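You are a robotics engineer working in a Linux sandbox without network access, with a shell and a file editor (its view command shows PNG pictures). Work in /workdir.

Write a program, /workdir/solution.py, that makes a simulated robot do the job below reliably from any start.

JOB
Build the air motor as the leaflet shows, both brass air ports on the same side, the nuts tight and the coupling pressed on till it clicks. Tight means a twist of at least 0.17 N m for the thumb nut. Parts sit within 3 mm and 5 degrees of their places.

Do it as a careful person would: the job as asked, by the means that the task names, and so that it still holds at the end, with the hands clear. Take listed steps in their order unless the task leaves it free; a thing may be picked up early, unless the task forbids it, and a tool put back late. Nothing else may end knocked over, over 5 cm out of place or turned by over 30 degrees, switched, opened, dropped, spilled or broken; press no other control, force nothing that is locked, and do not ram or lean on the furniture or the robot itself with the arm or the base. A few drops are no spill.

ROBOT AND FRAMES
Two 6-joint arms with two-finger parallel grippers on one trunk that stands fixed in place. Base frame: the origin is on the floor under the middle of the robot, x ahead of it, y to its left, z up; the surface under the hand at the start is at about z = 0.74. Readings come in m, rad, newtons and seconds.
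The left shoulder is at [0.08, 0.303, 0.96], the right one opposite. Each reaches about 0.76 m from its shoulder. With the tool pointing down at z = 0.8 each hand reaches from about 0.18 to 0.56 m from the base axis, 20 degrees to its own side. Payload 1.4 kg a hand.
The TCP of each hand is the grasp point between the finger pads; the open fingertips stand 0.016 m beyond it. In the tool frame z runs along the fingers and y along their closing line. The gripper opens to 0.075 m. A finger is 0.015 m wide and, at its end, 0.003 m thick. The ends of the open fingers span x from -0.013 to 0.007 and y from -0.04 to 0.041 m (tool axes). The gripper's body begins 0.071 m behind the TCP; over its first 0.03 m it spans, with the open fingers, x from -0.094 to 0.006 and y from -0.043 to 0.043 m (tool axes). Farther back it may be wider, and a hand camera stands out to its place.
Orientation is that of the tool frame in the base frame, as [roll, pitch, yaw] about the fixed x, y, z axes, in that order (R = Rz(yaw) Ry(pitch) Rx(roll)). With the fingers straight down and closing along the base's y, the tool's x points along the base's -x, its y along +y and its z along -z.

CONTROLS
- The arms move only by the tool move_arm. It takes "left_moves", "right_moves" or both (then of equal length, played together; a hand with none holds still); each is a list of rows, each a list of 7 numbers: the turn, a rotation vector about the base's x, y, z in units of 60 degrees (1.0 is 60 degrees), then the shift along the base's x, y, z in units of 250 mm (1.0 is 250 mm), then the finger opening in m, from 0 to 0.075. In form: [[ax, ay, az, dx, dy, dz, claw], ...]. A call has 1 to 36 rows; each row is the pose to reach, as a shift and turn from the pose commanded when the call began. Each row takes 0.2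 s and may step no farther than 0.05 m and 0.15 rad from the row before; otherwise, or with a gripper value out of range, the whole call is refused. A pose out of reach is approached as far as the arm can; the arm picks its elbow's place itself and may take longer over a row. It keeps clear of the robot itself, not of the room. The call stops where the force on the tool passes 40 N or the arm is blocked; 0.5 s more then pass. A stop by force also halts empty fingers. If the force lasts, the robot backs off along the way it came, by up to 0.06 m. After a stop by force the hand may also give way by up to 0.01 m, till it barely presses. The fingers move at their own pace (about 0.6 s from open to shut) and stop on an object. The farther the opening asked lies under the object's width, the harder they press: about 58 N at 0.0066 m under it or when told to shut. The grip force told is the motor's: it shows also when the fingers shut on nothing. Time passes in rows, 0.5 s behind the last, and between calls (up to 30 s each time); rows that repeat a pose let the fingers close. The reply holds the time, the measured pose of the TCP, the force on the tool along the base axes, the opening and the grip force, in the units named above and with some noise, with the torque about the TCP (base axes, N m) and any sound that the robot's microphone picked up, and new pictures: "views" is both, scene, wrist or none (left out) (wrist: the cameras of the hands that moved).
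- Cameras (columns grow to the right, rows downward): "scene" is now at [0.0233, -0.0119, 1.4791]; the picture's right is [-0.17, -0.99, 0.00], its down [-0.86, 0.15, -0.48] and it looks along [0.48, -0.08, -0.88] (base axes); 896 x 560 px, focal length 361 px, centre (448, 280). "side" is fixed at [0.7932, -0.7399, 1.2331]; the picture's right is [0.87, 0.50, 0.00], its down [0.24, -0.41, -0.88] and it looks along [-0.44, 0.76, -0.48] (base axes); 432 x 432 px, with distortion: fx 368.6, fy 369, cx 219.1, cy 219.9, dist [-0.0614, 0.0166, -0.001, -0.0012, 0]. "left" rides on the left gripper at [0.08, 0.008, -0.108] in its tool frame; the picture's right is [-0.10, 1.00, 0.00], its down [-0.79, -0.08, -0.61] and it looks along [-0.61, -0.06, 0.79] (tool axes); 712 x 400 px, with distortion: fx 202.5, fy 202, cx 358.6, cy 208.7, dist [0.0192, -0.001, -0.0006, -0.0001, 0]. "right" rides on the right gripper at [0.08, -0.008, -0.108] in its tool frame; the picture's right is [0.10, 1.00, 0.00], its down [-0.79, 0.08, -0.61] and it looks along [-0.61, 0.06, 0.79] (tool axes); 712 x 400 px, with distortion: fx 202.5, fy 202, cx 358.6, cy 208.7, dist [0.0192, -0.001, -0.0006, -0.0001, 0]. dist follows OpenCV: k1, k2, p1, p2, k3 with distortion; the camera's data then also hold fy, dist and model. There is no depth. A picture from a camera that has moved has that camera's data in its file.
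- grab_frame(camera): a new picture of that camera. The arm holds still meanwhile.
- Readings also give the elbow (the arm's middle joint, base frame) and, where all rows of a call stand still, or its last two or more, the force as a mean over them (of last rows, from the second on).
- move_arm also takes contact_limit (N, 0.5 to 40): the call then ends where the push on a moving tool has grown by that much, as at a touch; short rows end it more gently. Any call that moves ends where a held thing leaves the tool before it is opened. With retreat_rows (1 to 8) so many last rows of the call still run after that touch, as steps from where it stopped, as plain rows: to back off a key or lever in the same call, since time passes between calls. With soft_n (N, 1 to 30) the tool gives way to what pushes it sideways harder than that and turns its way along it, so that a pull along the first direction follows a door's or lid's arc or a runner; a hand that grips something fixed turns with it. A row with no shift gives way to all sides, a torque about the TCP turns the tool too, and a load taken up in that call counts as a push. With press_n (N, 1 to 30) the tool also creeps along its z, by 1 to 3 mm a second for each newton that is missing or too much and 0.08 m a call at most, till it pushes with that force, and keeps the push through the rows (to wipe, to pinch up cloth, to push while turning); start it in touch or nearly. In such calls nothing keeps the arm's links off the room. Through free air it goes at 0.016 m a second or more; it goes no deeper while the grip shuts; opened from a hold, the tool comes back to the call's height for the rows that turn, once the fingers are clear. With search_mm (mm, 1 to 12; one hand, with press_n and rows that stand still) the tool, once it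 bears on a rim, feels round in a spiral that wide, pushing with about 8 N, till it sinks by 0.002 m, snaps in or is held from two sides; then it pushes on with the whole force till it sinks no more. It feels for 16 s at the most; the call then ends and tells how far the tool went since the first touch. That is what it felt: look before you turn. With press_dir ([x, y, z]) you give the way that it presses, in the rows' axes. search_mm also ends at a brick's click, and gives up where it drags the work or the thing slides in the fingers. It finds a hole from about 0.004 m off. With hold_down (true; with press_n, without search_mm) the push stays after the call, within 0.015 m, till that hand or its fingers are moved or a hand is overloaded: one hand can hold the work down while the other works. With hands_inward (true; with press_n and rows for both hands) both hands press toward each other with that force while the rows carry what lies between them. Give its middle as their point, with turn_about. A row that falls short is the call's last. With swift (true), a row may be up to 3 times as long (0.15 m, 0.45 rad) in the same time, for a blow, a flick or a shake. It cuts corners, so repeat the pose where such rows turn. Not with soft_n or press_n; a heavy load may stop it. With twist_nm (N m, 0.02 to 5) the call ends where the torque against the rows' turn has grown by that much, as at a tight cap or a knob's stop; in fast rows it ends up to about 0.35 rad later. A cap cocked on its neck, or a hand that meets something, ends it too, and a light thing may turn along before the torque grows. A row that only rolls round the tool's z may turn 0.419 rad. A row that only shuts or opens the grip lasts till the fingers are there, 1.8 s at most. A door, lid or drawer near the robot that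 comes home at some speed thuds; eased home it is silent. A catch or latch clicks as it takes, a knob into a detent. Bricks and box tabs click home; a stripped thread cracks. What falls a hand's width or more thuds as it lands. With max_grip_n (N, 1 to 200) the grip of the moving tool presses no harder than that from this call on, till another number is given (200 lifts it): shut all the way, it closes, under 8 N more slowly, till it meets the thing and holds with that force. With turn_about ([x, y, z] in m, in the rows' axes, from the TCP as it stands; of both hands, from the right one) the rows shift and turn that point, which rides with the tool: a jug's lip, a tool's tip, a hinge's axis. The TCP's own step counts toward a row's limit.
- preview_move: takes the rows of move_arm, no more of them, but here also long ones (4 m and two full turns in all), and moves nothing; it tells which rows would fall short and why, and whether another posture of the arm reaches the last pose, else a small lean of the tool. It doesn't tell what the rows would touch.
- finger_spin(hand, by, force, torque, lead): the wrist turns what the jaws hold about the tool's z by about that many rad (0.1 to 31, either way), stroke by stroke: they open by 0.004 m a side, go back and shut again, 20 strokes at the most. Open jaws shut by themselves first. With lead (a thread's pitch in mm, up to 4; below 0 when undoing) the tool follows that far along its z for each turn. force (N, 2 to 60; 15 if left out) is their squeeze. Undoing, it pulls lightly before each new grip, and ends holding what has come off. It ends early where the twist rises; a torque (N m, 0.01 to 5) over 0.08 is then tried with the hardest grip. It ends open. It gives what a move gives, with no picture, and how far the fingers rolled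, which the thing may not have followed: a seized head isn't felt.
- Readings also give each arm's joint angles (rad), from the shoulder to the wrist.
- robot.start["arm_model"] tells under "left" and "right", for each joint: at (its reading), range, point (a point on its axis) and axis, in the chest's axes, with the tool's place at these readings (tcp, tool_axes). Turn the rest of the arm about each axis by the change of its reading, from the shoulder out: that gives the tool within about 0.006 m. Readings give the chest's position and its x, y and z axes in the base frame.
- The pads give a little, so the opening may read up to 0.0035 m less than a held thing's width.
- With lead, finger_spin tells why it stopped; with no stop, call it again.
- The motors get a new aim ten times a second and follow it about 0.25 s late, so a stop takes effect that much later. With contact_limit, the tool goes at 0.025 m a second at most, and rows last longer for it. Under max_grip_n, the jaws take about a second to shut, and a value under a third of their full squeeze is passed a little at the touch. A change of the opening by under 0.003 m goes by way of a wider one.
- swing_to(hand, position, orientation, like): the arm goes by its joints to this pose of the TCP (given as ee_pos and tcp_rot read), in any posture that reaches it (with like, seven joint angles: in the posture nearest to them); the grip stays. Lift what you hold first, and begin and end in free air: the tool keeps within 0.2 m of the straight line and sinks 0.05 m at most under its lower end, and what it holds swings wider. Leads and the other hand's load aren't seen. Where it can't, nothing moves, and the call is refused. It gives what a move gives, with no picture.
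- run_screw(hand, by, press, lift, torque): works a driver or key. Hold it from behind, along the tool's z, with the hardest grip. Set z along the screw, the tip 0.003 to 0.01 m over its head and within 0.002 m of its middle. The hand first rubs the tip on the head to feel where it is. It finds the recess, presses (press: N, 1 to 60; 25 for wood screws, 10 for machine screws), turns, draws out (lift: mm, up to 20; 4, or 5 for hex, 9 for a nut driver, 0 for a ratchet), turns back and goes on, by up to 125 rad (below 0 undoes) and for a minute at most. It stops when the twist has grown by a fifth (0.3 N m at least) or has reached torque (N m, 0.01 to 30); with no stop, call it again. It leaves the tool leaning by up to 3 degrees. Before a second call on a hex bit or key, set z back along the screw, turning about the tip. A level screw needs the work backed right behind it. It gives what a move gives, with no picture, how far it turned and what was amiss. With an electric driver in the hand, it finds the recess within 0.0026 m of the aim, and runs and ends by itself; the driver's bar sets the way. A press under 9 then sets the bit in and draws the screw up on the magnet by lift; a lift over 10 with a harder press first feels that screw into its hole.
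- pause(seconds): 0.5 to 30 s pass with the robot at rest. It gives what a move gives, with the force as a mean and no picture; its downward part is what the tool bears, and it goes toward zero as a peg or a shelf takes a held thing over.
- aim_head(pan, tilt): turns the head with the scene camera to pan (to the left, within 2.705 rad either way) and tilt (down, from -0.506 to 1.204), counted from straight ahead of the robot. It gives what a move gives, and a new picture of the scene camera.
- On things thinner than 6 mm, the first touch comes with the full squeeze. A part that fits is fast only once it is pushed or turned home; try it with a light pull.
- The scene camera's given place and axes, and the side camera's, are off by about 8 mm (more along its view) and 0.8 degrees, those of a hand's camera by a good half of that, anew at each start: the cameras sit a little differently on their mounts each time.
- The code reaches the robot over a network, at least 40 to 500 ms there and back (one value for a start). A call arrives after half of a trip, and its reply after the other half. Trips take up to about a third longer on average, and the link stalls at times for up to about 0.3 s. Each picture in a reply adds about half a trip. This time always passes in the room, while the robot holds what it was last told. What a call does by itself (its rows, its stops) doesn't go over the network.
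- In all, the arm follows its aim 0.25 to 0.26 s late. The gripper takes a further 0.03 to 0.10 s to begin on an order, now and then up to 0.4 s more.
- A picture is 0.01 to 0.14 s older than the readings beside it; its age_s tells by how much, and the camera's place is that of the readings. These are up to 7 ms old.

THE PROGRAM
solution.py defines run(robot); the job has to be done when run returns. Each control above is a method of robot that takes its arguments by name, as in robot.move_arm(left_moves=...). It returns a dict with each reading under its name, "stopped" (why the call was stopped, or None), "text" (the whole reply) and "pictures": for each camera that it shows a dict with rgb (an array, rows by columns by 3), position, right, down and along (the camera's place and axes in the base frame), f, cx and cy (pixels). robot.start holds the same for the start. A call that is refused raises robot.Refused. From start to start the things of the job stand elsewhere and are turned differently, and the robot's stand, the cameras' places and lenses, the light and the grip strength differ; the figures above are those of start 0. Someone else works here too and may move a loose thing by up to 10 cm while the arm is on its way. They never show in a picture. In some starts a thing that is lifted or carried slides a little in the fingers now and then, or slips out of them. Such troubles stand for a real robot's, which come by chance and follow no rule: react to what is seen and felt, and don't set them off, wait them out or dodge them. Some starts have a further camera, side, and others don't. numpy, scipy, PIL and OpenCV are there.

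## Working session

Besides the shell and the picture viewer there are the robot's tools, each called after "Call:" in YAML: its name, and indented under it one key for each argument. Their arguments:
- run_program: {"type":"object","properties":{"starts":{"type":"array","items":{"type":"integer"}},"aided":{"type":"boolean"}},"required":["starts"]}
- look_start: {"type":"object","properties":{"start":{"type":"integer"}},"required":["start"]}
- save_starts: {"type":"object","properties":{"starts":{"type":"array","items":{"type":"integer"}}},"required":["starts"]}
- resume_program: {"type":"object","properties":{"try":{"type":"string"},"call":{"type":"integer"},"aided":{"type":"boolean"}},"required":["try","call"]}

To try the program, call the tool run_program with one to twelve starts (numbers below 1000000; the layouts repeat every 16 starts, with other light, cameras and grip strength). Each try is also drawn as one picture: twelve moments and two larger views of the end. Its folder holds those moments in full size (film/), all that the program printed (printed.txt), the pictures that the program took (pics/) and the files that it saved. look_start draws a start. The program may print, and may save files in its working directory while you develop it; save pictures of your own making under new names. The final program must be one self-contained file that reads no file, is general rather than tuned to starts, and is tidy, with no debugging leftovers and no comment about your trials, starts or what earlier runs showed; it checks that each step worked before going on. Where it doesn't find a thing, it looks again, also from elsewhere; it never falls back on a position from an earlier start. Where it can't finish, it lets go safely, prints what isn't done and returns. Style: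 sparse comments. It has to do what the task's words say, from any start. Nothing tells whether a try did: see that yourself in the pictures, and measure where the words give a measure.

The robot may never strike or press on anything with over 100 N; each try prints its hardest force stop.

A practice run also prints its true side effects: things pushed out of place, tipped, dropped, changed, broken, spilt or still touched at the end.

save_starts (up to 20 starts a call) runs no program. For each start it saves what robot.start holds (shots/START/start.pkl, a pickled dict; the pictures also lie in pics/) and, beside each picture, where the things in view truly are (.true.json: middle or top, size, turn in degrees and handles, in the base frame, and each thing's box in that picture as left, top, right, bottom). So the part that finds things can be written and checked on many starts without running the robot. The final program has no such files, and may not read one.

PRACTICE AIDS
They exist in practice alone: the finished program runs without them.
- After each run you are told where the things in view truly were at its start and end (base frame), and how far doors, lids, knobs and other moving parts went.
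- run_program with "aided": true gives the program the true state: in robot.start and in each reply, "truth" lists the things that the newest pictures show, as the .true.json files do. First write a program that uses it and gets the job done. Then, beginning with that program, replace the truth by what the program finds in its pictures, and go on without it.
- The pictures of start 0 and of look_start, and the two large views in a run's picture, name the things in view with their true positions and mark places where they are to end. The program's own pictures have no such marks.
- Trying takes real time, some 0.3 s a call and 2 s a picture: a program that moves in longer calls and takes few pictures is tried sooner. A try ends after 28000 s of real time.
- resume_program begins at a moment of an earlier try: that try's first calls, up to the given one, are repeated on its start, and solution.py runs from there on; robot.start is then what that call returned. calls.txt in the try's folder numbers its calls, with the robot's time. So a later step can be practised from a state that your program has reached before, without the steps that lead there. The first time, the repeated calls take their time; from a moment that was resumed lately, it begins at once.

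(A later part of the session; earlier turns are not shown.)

View /workdir/w/a.png

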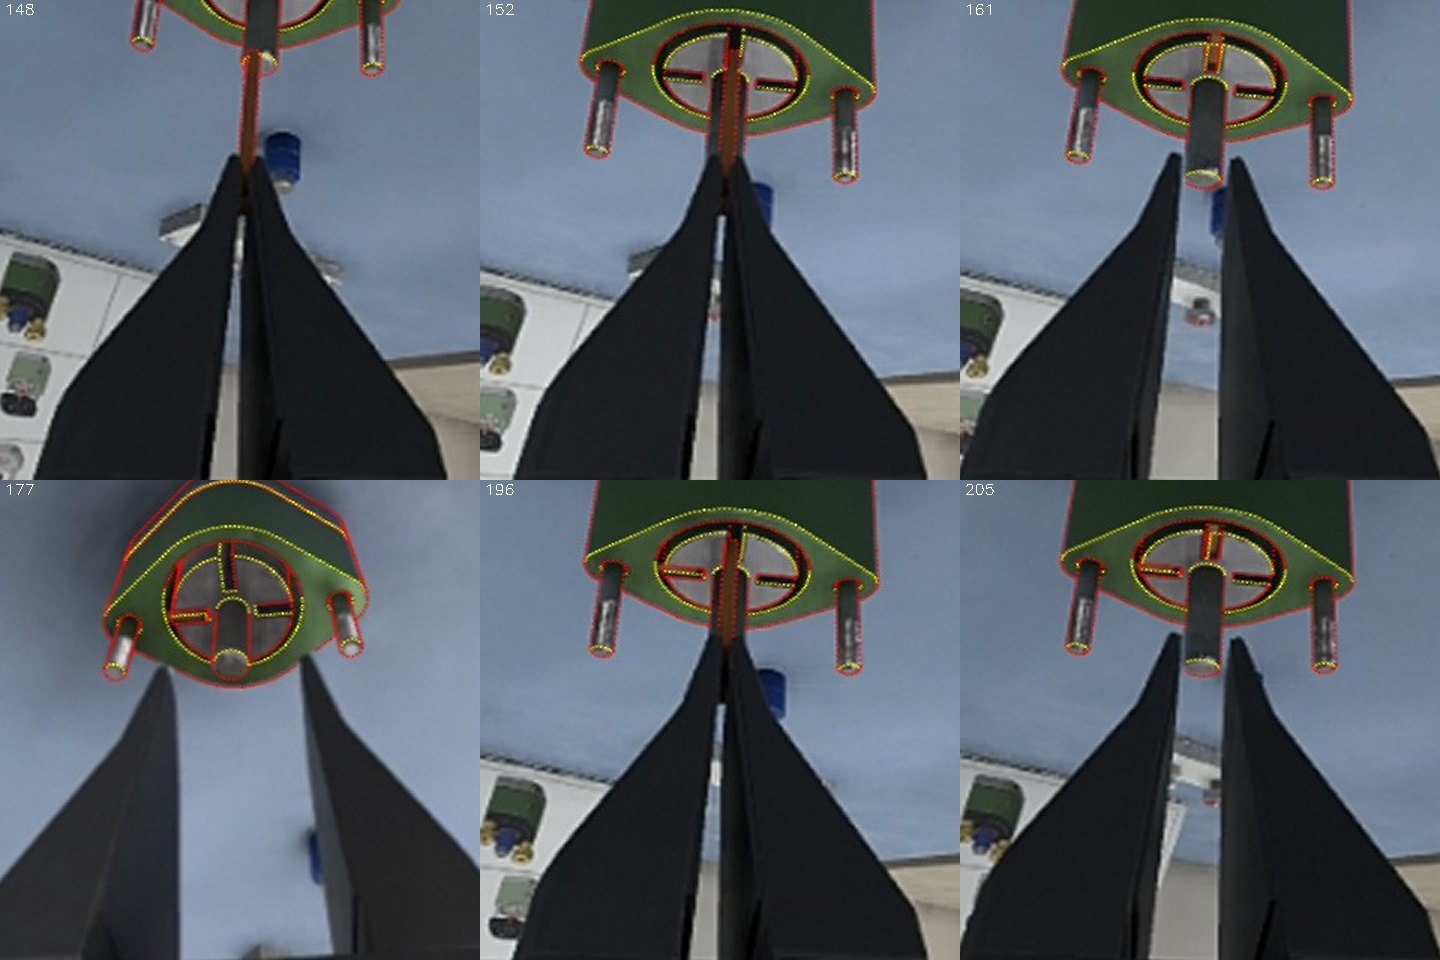

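```bash
cd /workdir; ls; ls src dev; wc -l src/*.py; cat src/a_geom.py src/b_shapes.py
```

```text
__pycache__
dev
pics
runs
shots
solution.py
src
src_old0
start0
w
dev:
ba0.py
ba1.py
bl0.py
col0.py
common.py
crops.py
err1.py
err2.py
err3.py
ex1.py
ex2.py
ex3.py
exlib.py
fing0.py
fing1.py
fr0.py
fr1.py
fr2.py
hook.py
kin0.py
lg.sh
mk.sh
models0.py
mont.py
parts_dim.py
pl0.py
rect.py
slam0.py
t1.py
t10.py
t2.py
t3.py
t4.py
t5.py
t6.py
t7.py
t8.py
t9.py
tlib.py
util.py
vis0.py

src:
a_geom.py
b_shapes.py
c_vision.py
d_filter.py
e_scene.py
f_arm.py
g_grasp.py
h_job.py
  176 src/a_geom.py
  220 src/b_shapes.py
  215 src/c_vision.py
  103 src/d_filter.py
  164 src/e_scene.py
  191 src/f_arm.py
   75 src/g_grasp.py
  282 src/h_job.py
 1426 total
"""Builds the air motor with two arms.

Every part is a small edge model. One Kalman filter holds the errors of both arms, the camera mounts
and the poses of all parts, and is corrected by fitting the models to the pictures.
"""
import cv2
import numpy as np
from scipy.spatial import ConvexHull
from scipy.spatial.transform import Rotation

MM = 1e-3
DEG = np.pi / 180
TABLE = 0.74
UP = np.array([0.0, 0.0, 1.0])
DOWN = np.diag([-1.0, 1.0, -1.0])


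# ---------------------------------------------------------------- poses

def rot(v):
    return cv2.Rodrigues(np.asarray(v, float))[0]


def rotvec(R):
    v = np.array([R[2, 1] - R[1, 2], R[0, 2] - R[2, 0], R[1, 0] - R[0, 1]]) / 2
    c = (np.trace(R) - 1) / 2
    return v / np.sinc(np.arctan2(norm(v), c) / np.pi) if c > -0.9 else Rotation.from_matrix(R).as_rotvec()


def rx(a):
    return rot([a, 0, 0])


def ry(a):
    return rot([0, a, 0])


def rz(a):
    return rot([0, 0, a])


def pose(R=None, p=(0, 0, 0)):
    T = np.eye(4)
    T[:3, 3] = p
    if R is not None:
        T[:3, :3] = R
    return T


def inv(T):
    return pose(T[:3, :3].T, -T[:3, :3].T @ T[:3, 3])


def apply(T, P):
    return np.asarray(P) @ T[:3, :3].T + T[:3, 3]


def shifted(T, d):
    return pose(T[:3, :3], T[:3, 3] + d)


def nudge(T, d):
    return T @ pose(rot(d[3:]), d[:3])


def twist(A, B):
    D = inv(A) @ B
    return np.r_[D[:3, 3], rotvec(D[:3, :3])]


def blend(A, B, t):
    return nudge(A, t * twist(A, B))


def adjoint(T):
    A = np.zeros((6, 6))
    A[:3, :3] = A[3:, 3:] = T[:3, :3]
    A[:3, 3:] = np.cross(T[:3, 3], T[:3, :3].T).T
    return A


def norm(v):
    return np.linalg.norm(v, axis=-1)


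def unit(v):
    return v / np.maximum(norm(v), 1e-12)[..., None]


def wrap(a, period=2 * np.pi):
    return (a + period / 2) % period - period / 2


def heading(T):
    return np.arctan2(T[1, 0], T[0, 0])


def lean(T):
    return np.arccos(np.clip(T[2, 2], -1, 1))


def ramp(x, lo, hi):
    return np.clip((x - lo) / (hi - lo), 0, 1)


def spread(mm, deg):
    """Standard deviations of a pose; each argument is one number or three."""
    return np.r_[np.broadcast_to(mm, 3) * MM, np.broadcast_to(deg, 3) * DEG]


# ---------------------------------------------------------------- arm kinematics

SHOULDER = {"left": np.array([0.06, 0.3, 0.96]), "right": np.array([0.06, -0.3, 0.96])}
UPPER, FORE, WRIST, HAND = 0.264, np.array([0.245, 0, 0.06]), 0.074, np.array([0.044, 0, 0.1663])
CRANK = np.arctan2(FORE[2], FORE[0])
Q_MIN = np.array([-2.5, -1.536, CRANK + 0.12, -1.536, -1.536, -2.059])
Q_MAX = np.array([2.5, 2.059, 3.054, 1.536, 1.536, 2.059])


def chain(side, q):
    """Tool pose, and a point on and the direction of each joint axis."""
    A = rz(q[0])
    shoulder = SHOULDER[side] + 0.02 * A[:, 0]
    elbow = shoulder + A @ ry(q[1]) @ [0, 0, UPPER]
    wrist = elbow + A @ ry(q[1] + q[2] - np.pi / 2) @ FORE
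    B = A @ ry(q[1] + q[2] + q[3] - np.pi)
    centre = wrist - WRIST * B[:, 2]
    R = B @ rx(q[4]) @ rz(q[5]) @ DOWN
    points = np.array([SHOULDER[side], shoulder, elbow, wrist, centre, centre])
    axes = np.array([UP, A[:, 1], A[:, 1], A[:, 1], B[:, 0], -R[:, 2]])
    return pose(R, centre + R @ HAND), points, axes


def forward(side, q):
    return chain(side, q)[0]


def jacobian(side, q):
    T, points, axes = chain(side, q)
    return np.hstack([np.cross(axes, T[:3, 3] - points) @ T[:3, :3], axes @ T[:3, :3]]).T


def joints(side, T):
    """Joint angles for a tool pose, or None if it is too far away."""
    W = T[:3, 3] - T[:3, :3] @ HAND - SHOULDER[side]
    turn = np.arctan2(W[1], W[0])
    M = rz(-turn) @ T[:3, :3] @ DOWN
    pitch = np.arctan2(M[0, 2], M[2, 2])
    r, z = np.hypot(W[0], W[1]) - 0.02 + WRIST * np.sin(pitch), W[2] + WRIST * np.cos(pitch)
    fore = np.hypot(FORE[0], FORE[2])
    c = (r * r + z * z - UPPER ** 2 - fore ** 2) / (2 * UPPER * fore)
    if abs(c) > 1:
        return None
    bend = np.arccos(c)
    lift = np.arctan2(r, z) - np.arctan2(fore * np.sin(bend), UPPER + fore * c)
    return np.array([turn, lift, bend + CRANK, pitch + np.pi - lift - bend - CRANK,
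                     -np.arcsin(np.clip(M[1, 2], -1, 1)), np.arctan2(M[1, 0], M[1, 1])])


def slack(q):
    """How far the nearest joint is from its end; negative if out of reach."""
    return -1.0 if q is None else min((q - Q_MIN).min(), (Q_MAX - q).min())


def trunk_room(side, T):
    """How far the hand is from the space that the robot keeps free round its trunk and shoulder."""
    P, radius = apply(T, [[-0.035, 0, -0.031], [0.061, 0, -0.111]]), np.array([0.09, 0.061])
    trunk = norm(np.maximum(P[:, ::2] - [0.145, 0.825], 0))
    return (np.minimum(trunk, norm(P - SHOULDER[side]) - [0.058, 0.046]) - radius).min()


def tool_axes(yaw, tilt=0.0):
    """Fingers down, then leaning by tilt toward the heading yaw; they close across that heading."""
    return rz(yaw) @ ry(-tilt) @ DOWN


# ---------------------------------------------------------------- edge models (sizes in mm)

def hull(discs, step=1.2):
    """Evenly spaced points and normals on the convex hull of discs (x, y, r)."""
    d = np.array(discs, float)
    a = (np.arange(721) + 0.5) * np.pi / 360
    N = np.c_[np.cos(a), np.sin(a)]
    k = (N @ d[:, :2].T + d[:, 2]).argmax(1)
    P = d[k, :2] + N * d[k, 2:]
    s = np.r_[0, np.cumsum(norm(np.diff(P, axis=0)))]
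    n = max(12, int(s[-1] / step))
    t = (np.arange(n) + 0.5) * s[-1] / n
    P, N = (np.c_[np.interp(t, s, A[:, 0]), np.interp(t, s, A[:, 1])] for A in (P, N))
    return P, unit(N)


def disc(r, x=0, y=0):
    return [(x, y, r)]


def box(x0, x1, y0, y1, r=0.2):
    return [(x, y, r) for x in (x0 + r, x1 - r) for y in (y0 + r, y1 - r)]


class Solid:
    def blocks(self, P, eye):
        """Which of the lines from the points P to the eye pass through this solid."""
        d = eye - P
        length = norm(d)
        d = d / length[:, None] + 1e-9
        a, b = (self.low - P) / d, (self.high - P) / d
        t0 = np.maximum(np.minimum(a, b).max(1), 0.8 * MM)
        t1 = np.minimum(np.maximum(a, b).min(1), length - 0.03)
        hit = t1 > t0
        if hit.any():
            t0, t1 = t0[hit, None], t1[hit, None]
            t = t0 + (t1 - t0) * np.linspace(0, 1, int((t1 - t0).max() / (1.5 * MM)) + 2)
            hit[hit] = self.inside(P[hit, None] + d[hit, None] * t[..., None]).any(1)
        return hit


class Shape(Solid):
    """Upright prisms (outline, bottom, top, edge radius) less holes, with painted rings and upright edges."""
    CELL = 0.25
    QUADRANTS = np.array([(-1, -1), (-1, 1), (1, -1), (1, 1)])

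    def __init__(self, colour, solids, holes=(), rings=(), creases=(), lumps=(), period=0.0, step=1.2):
        self.colour, self.solids, self.period = colour, solids, period
        filled = [*solids, *lumps]
        rim = np.vstack([hull(p[0])[0] for p in filled])
        self.levels = np.unique([z for p in (*filled, *holes) for z in p[1:3]])
        self.low = np.r_[rim.min(0) - 1.5, self.levels[0]] * MM
        self.high = np.r_[rim.max(0) + 1.5, self.levels[-1]] * MM
        self.height, self.radius = self.high[2], norm(rim).max() * MM
        self.middle = np.array([0, 0, np.mean(max(solids, key=lambda p: p[0][0][2])[1:3]) * MM])
        self.span = np.hypot(self.radius, max(self.middle[2], self.height - self.middle[2]))
        nx, ny = ((self.high - self.low)[:2] / MM / self.CELL).astype(int) + 1
        self.grid = np.zeros((len(self.levels) + 1, ny, nx), np.uint8)
        for value, group in ((1, filled), (0, holes)):
            for discs, z0, z1, _ in group:
                polygon = np.round((hull(discs, 0.3)[0] - self.low[:2] / MM) / self.CELL * 16).astype(np.int32)
                for i in np.nonzero((self.levels[:-1] >= z0) & (self.levels[1:] <= z1))[0]:
                    cv2.fillPoly(self.grid[i + 1], [polygon], value, shift=4)
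        self.core = np.array([cv2.erode(g, np.ones((3, 3), np.uint8)) for g in self.grid])
        self.blobs = [np.array([[x, y, z] for x, y in hull(p[0], 4)[0] for z in p[1:3]]) * MM for p in solids]
        self.skin = np.vstack([self.surface(*p[:3], 2.6 * step) for p in filled]) * MM
        self.corners = self.skin[ConvexHull(self.skin).vertices]

        # Rows: point, normals of the two faces, edge radius, kind (0 hollow, 1 proud, 2 painted).
        rows = []
        for discs, z0, z1, radius in (*solids, *holes):
            P, N = hull(discs, step)
            N = np.c_[N, np.zeros(len(P))]
            for z in (z0, z1):
                X = np.c_[P, np.full(len(P), z)]
                full = np.array([self.inside((X + 0.5 * a * N + 0.3 * b * UP) * MM, self.grid)
                                 for a, b in self.QUADRANTS]).T
                count, away = full.sum(1), -(full @ self.QUADRANTS)
                rows.append(np.c_[X * MM, N * away[:, :1], UP * away[:, 1:], (count == 1) * radius * MM,
                                  count == 1][count % 2 == 1])
        for discs, z in rings:
            rows.append([[x * MM, y * MM, z * MM, *n, 0, *UP, 0, 2] for (x, y), n in zip(*hull(discs, step))])
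        for (x, y), z0, z1, a, b in creases:
            rows.append([[x * MM, y * MM, z * MM, *a, 0, *b, 0, 0.3 * MM, 1] for z in np.arange(z0 + 1, z1, 2.4)])
        self.rims = np.vstack(rows)

    @staticmethod
    def surface(discs, z0, z1, step):
        rim = hull(discs, step)[0]
        middle = rim.mean(0)
        wall = [np.c_[rim, np.full(len(rim), z)] for z in np.linspace(z0, z1, int((z1 - z0) / (1.5 * step)) + 2)]
        top = [np.c_[middle + k * (rim[::2] - middle), np.full(len(rim[::2]), z1)] for k in (0.35, 0.7)]
        return np.vstack(wall + top)

    def inside(self, P, grid=None):
        grid = self.core if grid is None else grid
        ix, iy = (np.clip(((P[..., k] - self.low[k]) / (MM * self.CELL) + 0.5).astype(int), 0, grid.shape[2 - k] - 1)
                  for k in (0, 1))
        return grid[np.searchsorted(self.levels, P[..., 2] / MM), iy, ix] > 0

    def edges(self, eye):
        """Rows of point, tangent, outward normal and weight for the edges that face the eye."""
        X, A, B, radius, kind = np.split(self.rims, [3, 6, 9, 10], axis=1)
        a, b = (((eye - X) * N).sum(1, keepdims=True) for N in (A, B))
        contour = (kind == 1) & (a * b < 0)
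        facing = np.where(kind == 1, (a > 0) | (b > 0), (b > 0) & ((a > 0) | (kind == 2)))
        out = unit(np.where(contour, A * np.abs(b) + B * np.abs(a), A + B))
        weight = facing * np.where(contour | (kind == 2), 1, np.where(kind == 1, 0.35, 0.15))
        rows = [np.hstack([X + radius * (out - A - B), np.cross(A, B), out, weight, X + 0.1 * MM * out])]
        for discs, z0, z1, _ in self.solids:
            d = np.array(discs, float)
            e = eye[:2] / MM - d[:, :2]
            if (norm(e) < d[:, 2] + 2).any():
                continue
            z = np.linspace(z0 + 1, z1 - 1, max(2, round((z1 - z0) / 1.7)))
            for sign in (-1, 1):
                angle = np.arctan2(e[:, 1], e[:, 0]) + sign * np.arccos(d[:, 2] / norm(e))
                k = (sign * wrap(angle - angle[0])).argmax() if len(d) == 1 else self.outermost(d, angle, eye)
                n = np.array([np.cos(angle[k]), np.sin(angle[k]), 0])
                Q = (np.r_[d[k, :2], 0] + d[k, 2] * n + np.outer(z, UP)) * MM
                real = self.inside(Q - 0.4 * MM * n, self.grid) & ~self.inside(Q + 0.5 * MM * n, self.grid)
                rows.append(np.c_[Q, np.tile(np.r_[UP, n], (len(z), 1)), real, Q + 0.1 * MM * n])
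        rows = np.vstack(rows)
        return rows[rows[:, 9] > 0]

    @staticmethod
    def outermost(discs, angle, eye):
        N = np.c_[np.cos(angle), np.sin(angle)]
        return (N @ discs[:, :2].T + discs[:, 2] - (N @ eye[:2] / MM)[:, None]).max(1).argmin()


def block(xs, ys, zs):
    return [(x, y, z) for x in xs for y in ys for z in zs]


class Gripper(Solid):
    """The hand in its tool frame. Finger points are (x, distance from the pad's plane, z)."""
    INNER = np.array([(6, 0, 16), (-5.8, 0.1, 15.8), (-23.9, 0.3, -6), (-49.3, 2.3, -35), (-70, 3, -58)]) * MM
    OUTER = np.array([(6, 2.9, 16), (7.2, 7, -12.2), (8.8, 18.4, -43.6), (7, 27, -58)]) * MM
    SECTIONS = [block((-6, 6), (0, 3), [16]), block((-29, 7.2), (0, 7), [-12]), block((-52, 8.5), (1, 17), [-38]),
                block((-74, 8.5), (2, 27), [-58]), block((-90, 8.5), (2, 27), [-70])]
    FINGER = [np.array(a + b) * MM for a, b in zip(SECTIONS, SECTIONS[1:])]
    BODY = [np.array(b) * MM for b in (block((-94, 7), (-48, 48), (-66, -101)), block((-84, -4), (-40, 40), (-101, -215)),
                                       block((63, 97), (-25, 25), (-93, -130)), block((0, 70), (-16, 16), (-108, -135)))]
    FACES = [np.unique(ConvexHull(piece).equations.round(6), axis=0) for piece in FINGER + BODY]
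    colour, middle, span = None, np.array([-0.04, 0, -0.07]), 0.13
    low, high = np.array([-0.097, -0.07, -0.17]), np.array([0.012, 0.07, 0.018])

    def __init__(self):
        self.gap = 0.075

    @classmethod
    def pieces(cls, gap):
        return [(p + [0, gap / 2, 0]) * [1, s, 1] for p in cls.FINGER for s in (-1, 1)] + cls.BODY

    @classmethod
    def distance(cls, P, gap, fingers=True):
        """How near the points, given in the tool frame, come to the hand."""
        P = P[(np.abs(P - [0, 0, -0.1]) < [0.125, 0.095, 0.145]).all(1)]
        if not len(P):
            return 0.03
        Q = np.c_[P[:, 0], np.abs(P[:, 1]) - gap / 2, P[:, 2]]
        return min(0.03, *(((Q if i < len(cls.FINGER) else P) @ f[:, :3].T + f[:, 3]).max(1).min()
                           for i, f in enumerate(cls.FACES) if fingers or i >= len(cls.FINGER)))

    def inside(self, P):
        x, y, z = P[..., 0], np.abs(P[..., 1]) - self.gap / 2, P[..., 2]
        back = np.interp(-z, -self.INNER[1:, 2], self.INNER[1:, 0])
        front, thick = (np.interp(-z, -self.OUTER[:, 2], self.OUTER[:, k]) for k in (0, 1))
        finger = (z < 0.017) & (x > back - MM) & (x < front + MM) & (y > -0.8 * MM) & (y < thick + MM)
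        body = (z < -0.056) & (y < np.maximum(0.029, 0.047 - self.gap / 2)) & ((z > -0.105) | (y < 0.035 - self.gap / 2))
        return finger | body

    def edges(self, eye):
        rows = []
        for sign in (-1, 1):
            for line, out in ((self.INNER, -1), (self.OUTER, 1), (np.array([self.INNER[0], self.OUTER[0]]), 0)):
                line = line * [1, sign, 1] + [0, sign * self.gap / 2, 0]
                normal = np.array([0, sign * out, 1 - abs(out)])
                if out < 0 and sign * eye[1] > self.gap / 2 - 0.006:
                    continue
                for a, b in zip(line, line[1:]):
                    for t in np.linspace(0.15, 0.85, int(np.clip(norm(b - a) / (1.5 * MM), 2, 10))):
                        p = a + t * (b - a)
                        if p[2] > (-0.045 if out > 0 else -0.022):
                            rows.append([*p, *unit(b - a), *normal, 1 if out else 3, *p])
        return np.array(rows)


def rotor_shape():
    ways = [np.array(u) for u in ((1, 0), (0, 1), (-1, 0), (0, -1))]
    slots = [box(7, 20, -1.8, 1.8), box(-20, -7, -1.8, 1.8), box(-1.8, 1.8, 7, 20), box(-1.8, 1.8, -20, -7)]
    creases = [(17.9 * u + 1.8 * s * u[::-1], 9, 48.2, u, -s * u[::-1]) for u in ways for s in (-1, 1)]
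    return Shape("metal", [(disc(4.9), 0, 9, 0.8), (disc(18), 9, 48.2, 0.5), (disc(4.9), 48.2, 77.2, 1)],
                 [(s, 9, 48.2, 0.3) for s in slots], creases=creases, period=np.pi / 2)


LEMON = [(0, 0, 27), (32, 0, 8), (-32, 0, 8)]
STUDS = (-32, 32)
SHAPES = {
    "base": Shape("metal", [(LEMON, 0, 16, 0.6), *((disc(2.9, x), 16, 82, 0.8) for x in STUDS)],
                  [(disc(13.15), 8, 16, 0.5), (disc(6), 0, 8, 0.3)], lumps=[(box(-5, 5, -30, -26), 3, 13, 0)],
                  period=2 * np.pi),
    "cylinder": Shape("green", [(LEMON, 0, 40, 0.6)],
                      [(disc(20.6, 0, 2), 0, 40, 0.5), *((disc(3.45, x), 0, 40, 0.5) for x in STUDS)],
                      lumps=[(box(-6, 6, -30, -26), 14, 26, 0)], period=2 * np.pi),
    "plate": Shape("dark", [(LEMON, 0, 14, 0.6)],
                   [(disc(13.05), 6, 14, 0.5), (disc(5.7), 0, 6, 0.3), *((disc(3.65, x), 0, 14, 0.5) for x in STUDS)],
                   period=np.pi),
    "rotor": rotor_shape(),
    "nut": Shape("yellow", [(disc(6.9), 0, 14.2, 0.5), (disc(12.1), 14.2, 26, 0.6)], [(disc(3.1), 0, 26, 0.5)]),
    "coupling": Shape("blue", [(disc(10.9), 0, 24.4, 0.6), (disc(7.5), 24.4, 32, 0.6)]),
    "bearing": Shape("red", [(disc(12.8), 0, 8, 0.6)], [(disc(5.4), 0, 8, 0.6)], rings=[(disc(7.1), 8), (disc(11.9), 8)]),
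    "vane": Shape("orange", [(box(-5.45, 5.45, -1.5, 1.5, 0.4), 0, 39, 0.4)], period=np.pi),
    "vane rack": Shape("white", [(box(-20, 20, -86, 86, 0.5), 0, 6, 0.5), (box(-11, 11, -72, 72, 0.5), 6, 18, 0.3)],
                       step=2.5, period=np.pi),
    "bearing rack": Shape("white", [(box(-25, 25, -85, 85, 0.5), 0, 16, 0.5)], [(disc(6, 0, 55), 4, 16, 0.3)],
                          lumps=[(disc(r, 0, y), z0, z1, 0) for y in (-5, -55) for r, z0, z1 in ((6, 16, 26), (4, 26, 32))],
                          step=2.5, period=2 * np.pi),
}
```

```bash
cd /workdir; cat src/c_vision.py src/d_filter.py
```

```text
# ---------------------------------------------------------------- pictures

HUES = {"green": (-128, 30, 0.12), "yellow": (-78, 20, 0.22), "orange": (-40, 20, 0.2),
        "red": (-3, 20, 0.2), "blue": (127, 28, 0.36)}


class View:
    """One picture, taken by the camera frame `camera`."""

    def __init__(self, picture, camera):
        self.camera, self.rgb = camera, picture["rgb"]
        self.f = np.array([picture["f"], picture.get("fy", picture["f"])])
        self.c = np.array([picture["cx"], picture["cy"]]) - 0.4
        self.k = np.array(picture.get("dist", np.zeros(5)), float)
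        self.size = np.array(self.rgb.shape[1::-1])
        ycc = cv2.cvtColor(self.rgb, cv2.COLOR_RGB2YCrCb).astype(np.float32) * np.float32([1, 1.3, 1.3])
        self.image = cv2.GaussianBlur(ycc, (0, 0), 0.5)
        self.maps = {}

    def pixels(self, C):
        p = np.clip(C[..., :2] / np.maximum(C[..., 2:], 1e-3), -3, 3)
        x, y = p[..., 0], p[..., 1]
        r = x * x + y * y
        k1, k2, p1, p2, _ = self.k
        g = 1 + k1 * r + k2 * r * r
        return self.c + self.f * np.stack([x * g + 2 * p1 * x * y + p2 * (r + 2 * x * x),
                                           y * g + p1 * (r + 2 * y * y) + 2 * p2 * x * y], -1)

    def project(self, P):
        return self.pixels(apply(inv(self.camera.pose()), P))

    def within(self, uv, border=3):
        return (uv > border).all(-1) & (uv < self.size - 1 - border).all(-1)

    def on_plane(self, uv, z):
        """Where the rays of these pixels meet the level z."""
        uv = np.asarray(uv, float)
        ray = np.concatenate([(uv - self.c) / self.f, np.ones(uv.shape[:-1] + (1,))], -1)
        for _ in range(4):
            ray[..., :2] += (uv - self.pixels(ray)) / self.f
        T = self.camera.pose()
        ray = ray @ T[:3, :3].T
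        return T[:3, 3] + ray * ((z - T[2, 3]) / np.minimum(ray[..., 2:], -1e-3))

    def sample(self, image, uv, how=cv2.INTER_LINEAR):
        uv = np.atleast_2d(uv).astype(np.float32)
        return cv2.remap(image, uv[..., 0], uv[..., 1], how, borderMode=cv2.BORDER_REPLICATE)

    def colour(self, name):
        """How much each pixel looks like that material, judged against the bench's own colour."""
        if not self.maps:
            log = np.log(cv2.GaussianBlur(self.rgb.astype(np.float32), (0, 0), 0.6) + 10)
            tone = np.dstack([log[..., 0] - log[..., 1], log[..., 2] - log[..., 1], log[..., 1]])
            uv = np.mgrid[4:self.size[0]:6, 4:self.size[1]:6].reshape(2, -1).T
            P, t = self.on_plane(uv, TABLE), tone[uv[:, 1], uv[:, 0]]
            t = t[(P[:, 0] > 0.2) & (P[:, 0] < 0.75) & (np.abs(P[:, 1]) < 0.55) & (t[:, 2] > np.log(60))]
            t = t[(t[:, 1] - t[:, 0] < 0.6) & (t[:, 1] - t[:, 0] > np.quantile(t[:, 1] - t[:, 0], 0.7) - 0.08)] \
                if len(t) > 50 else t
            bench = np.median(t, 0) if len(t) > 50 else np.array([-0.1, 0.14, np.log(140)])
            a, b, light = np.moveaxis(tone - bench.astype(np.float32), 2, 0)
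            self.tone = a, b, light
            hue, strength = np.degrees(np.arctan2(b + 0.13, a - 0.1)), np.hypot(b + 0.13, a - 0.1)
            for key, (middle, width, least) in HUES.items():
                self.maps[key] = (ramp(np.abs(wrap(hue - middle, 360)), width * 1.2, width * 0.7)
                                  * ramp(strength, least * 0.7, least * 1.3))
            plain = ramp(sum(self.maps.values()), 0.6, 0.1)
            grey = ramp(a - b, 0.06, 0.15) * plain
            self.maps["dark"] = ramp(light, -0.55, -0.85) * plain
            self.maps["white"] = grey * ramp(light, 0.08, 0.25)
            self.maps["metal"] = grey * (1 - self.maps["dark"]) * (1 - 0.7 * self.maps["white"])
        return self.maps[name].astype(np.float32)

    def responses(self):
        """Edge strength for eight directions of the edge's normal, blurred for the coarse search."""
        if not hasattr(self, "oriented"):
            image = cv2.GaussianBlur(self.image, (0, 0), 0.7)
            gx, gy = cv2.Sobel(image, -1, 1, 0, scale=1 / 8), cv2.Sobel(image, -1, 0, 1, scale=1 / 8)
            xx, xy, yy = ((u * v) @ np.ones(3, np.float32) for u, v in ((gx, gx), (gx, gy), (gy, gy)))
            maps = []
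            for a in np.arange(8) * np.pi / 4:
                m = np.maximum(np.float32(np.cos(a)) * (xx - yy) + np.float32(2 * np.sin(a)) * xy, 0) / (xx + yy + 9)
                m = m * m
                maps.append(cv2.GaussianBlur(m - 0.5 * cv2.blur(m, (13, 13)), (0, 0), 0.9))
            self.oriented = np.pad(np.array(maps), ((0, 0), (PAD, PAD), (PAD, PAD)))
        return self.oriented

    def edges_near(self, uv, normal, sigma):
        """Offset along the normal, and strength, of the likeliest edge at each point."""
        reach = np.ceil(2.5 * sigma + 1)
        t = np.arange(-reach - 0.5, reach + 0.51, 0.5)
        line, along = uv[:, None] + normal[:, None] * t[:, None], (normal[:, ::-1] * [1, -1])[:, None]
        profile = sum(self.sample(self.image, line + k * along, cv2.INTER_CUBIC) for k in (-0.8, 0, 0.8)) / 3
        g = norm(profile[:, 2:] - profile[:, :-2])
        t, mid = t[2:-2], g[:, 1:-1]
        score = ((mid >= g[:, :-2]) & (mid > g[:, 2:])) * np.sqrt(mid) * np.exp(-0.5 * (t / sigma) ** 2)
        k, i = score.argmax(1), np.arange(len(uv))
        a, b, c = g[i, k], g[i, k + 1], g[i, k + 2]
        offset = t[k] + np.clip(0.25 * (a - c) / np.minimum(a - 2 * b + c, -1e-6), -0.3, 0.3)
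        return offset, np.where(score.max(1) > 0, b, 0)


PAD = 64


class Outline:
    """The edge points of a body that one view shows, with the body's expected pose rel in that view."""

    def __init__(self, view, body, others, where=None):
        self.view, self.body, shape = view, body, body.shape
        camera, T = view.camera.pose(), body.pose() if where is None else where
        self.rel, eye = inv(camera) @ T, apply(inv(T), camera[:3, 3])
        e = shape.edges(eye)
        if isinstance(shape, Shape):
            e = e[~shape.blocks(e[:, 10:], eye)]
        total = e[:, 9].sum() + 1e-9
        C = apply(self.rel, e[:, :3])
        e = e[(C[:, 2] > 0.02) & view.within(view.pixels(C))]
        for other in others:
            if other is not body and len(e):
                U = inv(other.pose()) @ T
                a, b = apply(U, shape.middle) - other.shape.middle, apply(U, eye) - other.shape.middle
                nearest = a + (b - a) * np.clip(a @ (a - b) / ((b - a) @ (b - a)), 0, 1)
                if norm(nearest) < shape.span + other.shape.span:
                    e = e[~other.shape.blocks(apply(U, e[:, 10:]), apply(U, eye))]
        self.P, self.tangent, self.out, self.weight = e[:, :3], e[:, 3:6], e[:, 6:9], e[:, 9]
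        self.seen = self.weight.sum() / total
        self.size = self.linear(self.rel)[3].sum() if len(e) else 0

    def linear(self, rel):
        """Pixels, edge normals, their change with the body's pose, and weights."""
        C = apply(rel, self.P)
        uv = self.view.pixels(C)
        D = (self.view.pixels(C[:, None] + 1e-5 * rel[:3, :3].T) - uv[:, None]) / 1e-5
        t = np.einsum("nji,nj->ni", D, self.tangent)
        normal = unit(t[:, ::-1] * [1, -1])
        g = np.einsum("nji,ni->nj", D, normal)
        sign = np.where((g * self.out).sum(1) < 0, -1, 1)[:, None]
        weight = self.weight * np.minimum(1, norm(t) * 0.8 * MM) * self.view.within(uv)
        return uv, normal * sign, np.c_[g, np.cross(self.P, g)] * sign, weight

    def measure(self, rel, sigma):
        """Information matrix and vector on the pose at rel, and the share of edges found there."""
        uv, normal, J, weight = self.linear(rel)
        offset, strength = self.view.edges_near(uv, normal, sigma)
        clear = strength ** 2 / (strength ** 2 + 20)
        share = (weight * clear / (1 + (offset / 0.9) ** 4)).sum() / (weight.sum() + 1e-9)
        w = weight * clear / (1 + (offset / (0.6 * sigma)) ** 2) ** 1.5 / 0.8 ** 2
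        # Blur makes a thing look a little fatter or thinner; that unknown is taken out.
        J = np.c_[J, self.weight >= 1]
        H, b = J.T @ (J * w[:, None]), J.T @ (w * offset)
        k = H[:6, 6] / (H[6, 6] + 1 / 0.2 ** 2)
        return H[:6, :6] - np.outer(k, H[6, :6]), b[:6] - k * b[6], share

    def settle(self, rel, prior, sigmas):
        """The best pose near rel, given the inverse covariance around the expected pose."""
        for sigma in sigmas:
            H, b, share = self.measure(rel, sigma)
            rel = nudge(rel, np.linalg.solve(H + prior, b - prior @ twist(self.rel, rel)))
        return rel, share

    def tint(self, rel, reach=0):
        """How well the body's colour fills its outline, for each shift up to reach pixels."""
        shape = self.body.shape
        if shape.colour is None:
            return np.zeros((2 * reach + 1, 2 * reach + 1), np.float32)
        polygons = [self.view.pixels(apply(rel, blob)) for blob in shape.blobs]
        uv = np.vstack(polygons)
        lo = np.clip(uv.min(0) - 6, 0, self.view.size - 2).astype(int)
        hi = np.clip(uv.max(0) + 7, lo + 1, self.view.size).astype(int)
        mask = np.zeros((hi - lo)[::-1], np.uint8)
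        for p in polygons:
            cv2.fillConvexPoly(mask, cv2.convexHull(np.round((p - lo) * 8).astype(np.int32)), 1, shift=3)
        ring = cv2.dilate(mask, np.ones((9, 9), np.uint8)) - cv2.dilate(mask, np.ones((3, 3), np.uint8))
        kernel = mask / (mask.sum() + 1.0) - 0.7 * ring / (ring.sum() + 1.0)
        area = np.pad(self.view.colour(shape.colour), reach)[lo[1]:hi[1] + 2 * reach, lo[0]:hi[0] + 2 * reach]
        return cv2.matchTemplate(area, kernel.astype(np.float32), cv2.TM_CCORR)

    def search(self, cov, keep=3):
        """Likely poses within the covariance, as (score, pose), by sliding the outline over the picture."""
        uv, normal, J, weight = self.linear(self.rel)
        centre = np.average(self.P, 0, weight + 1e-9)
        at = self.view.pixels(apply(self.rel, centre))
        G = np.array([self.view.pixels(apply(nudge(self.rel, d), centre)) - at for d in np.eye(6) * 1e-5]).T / 1e-5
        S = G @ cov @ G.T + 0.3 * np.eye(2)
        K = cov @ G.T @ np.linalg.inv(S)
        root = np.linalg.cholesky(cov - K @ G @ cov + 1e-12 * np.eye(6))
        size, ways = np.linalg.eigh((J @ root).T @ (J @ root * weight[:, None]) / (weight.sum() + 1e-9))
        steps = [np.linspace(-2, 2, 2 * n + 1) * (n > 0)
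                 for n in np.minimum(np.sqrt(np.maximum(size, 0)) * 2 / 1.6, [0, 0, 0, 1, 2, 5]).astype(int)]
        trials = np.array(np.meshgrid(*steps)).reshape(6, -1).T
        trials = trials[np.argsort(norm(trials))[:45]]
        reach = int(np.clip(3 * np.sqrt(np.linalg.eigvalsh(S)[1]), 2, PAD - 1))
        shifts = np.moveaxis(np.mgrid[-reach:reach + 1, -reach:reach + 1][::-1], 0, 2)
        ground = 0.5 * self.tint(self.rel, reach) - 0.012 * np.einsum("...i,ij,...j", shifts, np.linalg.inv(S), shifts)
        pick = np.searchsorted(np.cumsum(weight), (np.arange(110) + 0.5) / 110 * weight.sum())
        pick = np.minimum(pick, len(weight) - 1)
        ways_of = np.round(np.arctan2(normal[pick, 1], normal[pick, 0]) / (np.pi / 8)).astype(int) % 8
        maps, found = self.view.responses(), []
        for trial in trials:
            d = root @ ways @ trial
            p = self.view.pixels(apply(nudge(self.rel, d), self.P[pick]))
            p = np.round(np.clip(p, 0, self.view.size - 1)).astype(int) + PAD - reach
            score = sum(maps[k, y:y + 2 * reach + 1, x:x + 2 * reach + 1] for k, (x, y) in zip(ways_of, p))
            score = 1.6 * score / len(pick) + ground - 0.008 * trial @ trial
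            i = np.unravel_index(score.argmax(), score.shape)
            found.append((score[i], d, shifts[i]))
        best = []
        for score, d, shift in sorted(found, key=lambda f: -f[0])[:keep]:
            move = K @ shift
            for _ in range(2):
                move += K @ (at + shift - self.view.pixels(apply(nudge(self.rel, d + move), centre)))
            best.append((score, nudge(self.rel, d + move)))
        return best


# ---------------------------------------------------------------- the filter

class Filter:
    """Covariance P over all unknowns; x is the correction that is not yet taken into them."""

    def __init__(self):
        self.x, self.P, self.frames = np.zeros(0), np.zeros((0, 0)), []

    def add(self, frame, sd):
        n = len(self.x)
        self.x = np.pad(self.x, (0, len(sd)))
        self.P = np.pad(self.P, (0, len(sd)))
        self.P[n:, n:] = np.diag(np.square(sd))
        self.frames.append(frame)
        return slice(n, n + len(sd))

    def solve(self, terms):
        """Sets x from terms (A, H, z) with H A x = z, and returns the covariance that would follow."""
        if not terms:
            self.x[:] = 0
            return self.P
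        A, z = np.vstack([t[0] for t in terms]), np.concatenate([t[2] for t in terms])
        HA = np.vstack([t[1] @ t[0] for t in terms])
        gain = self.P @ A.T @ np.linalg.inv(np.eye(len(z)) + HA @ self.P @ A.T)
        self.x = gain @ z
        P = self.P - gain @ HA @ self.P
        return (P + P.T) / 2

    def commit(self, terms):
        self.P = self.solve(terms)
        for frame in self.frames:
            frame.commit()
        self.x[:] = 0

    def between(self, a, b):
        """Pose of b in a's frame, and its change with the unknowns."""
        rel = inv(a.pose()) @ b.pose()
        return rel, b.jacobian() - adjoint(inv(rel)) @ a.jacobian()

    def constrain(self, a, b, error, sd):
        """Takes in that error(pose of b in a's frame) is zero, to within sd."""
        rel, A = self.between(a, b)
        e = np.atleast_1d(error(rel))
        D = np.array([np.atleast_1d(error(nudge(rel, d))) - e for d in np.eye(6) * 1e-6]).T / 1e-6
        H = np.diag(1 / np.square(np.broadcast_to(sd, e.shape)))
        self.commit([(D @ A, H, -H @ e)])


class Frame:
    """An uncertain pose relative to a parent frame."""

    def __init__(self, filt, parent, rel, sd, shape=None, name=""):
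        self.filter, self.parent, self.rel, self.shape, self.name = filt, parent, rel, shape, name
        self.i = filt.add(self, sd)

    def local(self):
        return nudge(self.rel, self.filter.x[self.i])

    def commit(self):
        self.rel = self.local()

    def pose(self):
        return self.local() if self.parent is None else self.parent.pose() @ self.local()

    def jacobian(self):
        J = np.zeros((6, len(self.filter.x)))
        if self.parent is not None:
            J = adjoint(inv(self.local())) @ self.parent.jacobian()
        J[:, self.i] += np.eye(6)
        return J

    def loosen(self, sd, axes=None):
        """Adds uncertainty, given in the body's own axes or in those of the world pose `axes`."""
        A = np.eye(6) if axes is None else adjoint(inv(self.pose()) @ axes)
        self.filter.P[self.i, self.i] += A @ np.diag(np.square(sd)) @ A.T

    def reset(self, parent, rel, sd):
        self.parent, self.rel = parent, rel
        self.filter.P[self.i] = self.filter.P[:, self.i] = 0
        self.loosen(sd)

    def attach(self, parent):
        """Hands the frame to another parent without moving it."""
        rel, A = self.filter.between(parent, self)
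        P = self.filter.P
        P[self.i] = A @ P
        P[:, self.i] = P @ A.T
        self.parent, self.rel = parent, rel


def rigid(T):
    u, _, v = np.linalg.svd(T[:3, :3])
    return pose(u @ v, T[:3, 3])


def told_pose(picture):
    return rigid(pose(np.array([picture[k] for k in ("right", "down", "along")]).T, picture["position"]))


def read_pose(reply, side):
    return pose(Rotation.from_euler("xyz", reply[side + "_tcp_rot"]).as_matrix(), reply[side + "_ee_pos"])
```

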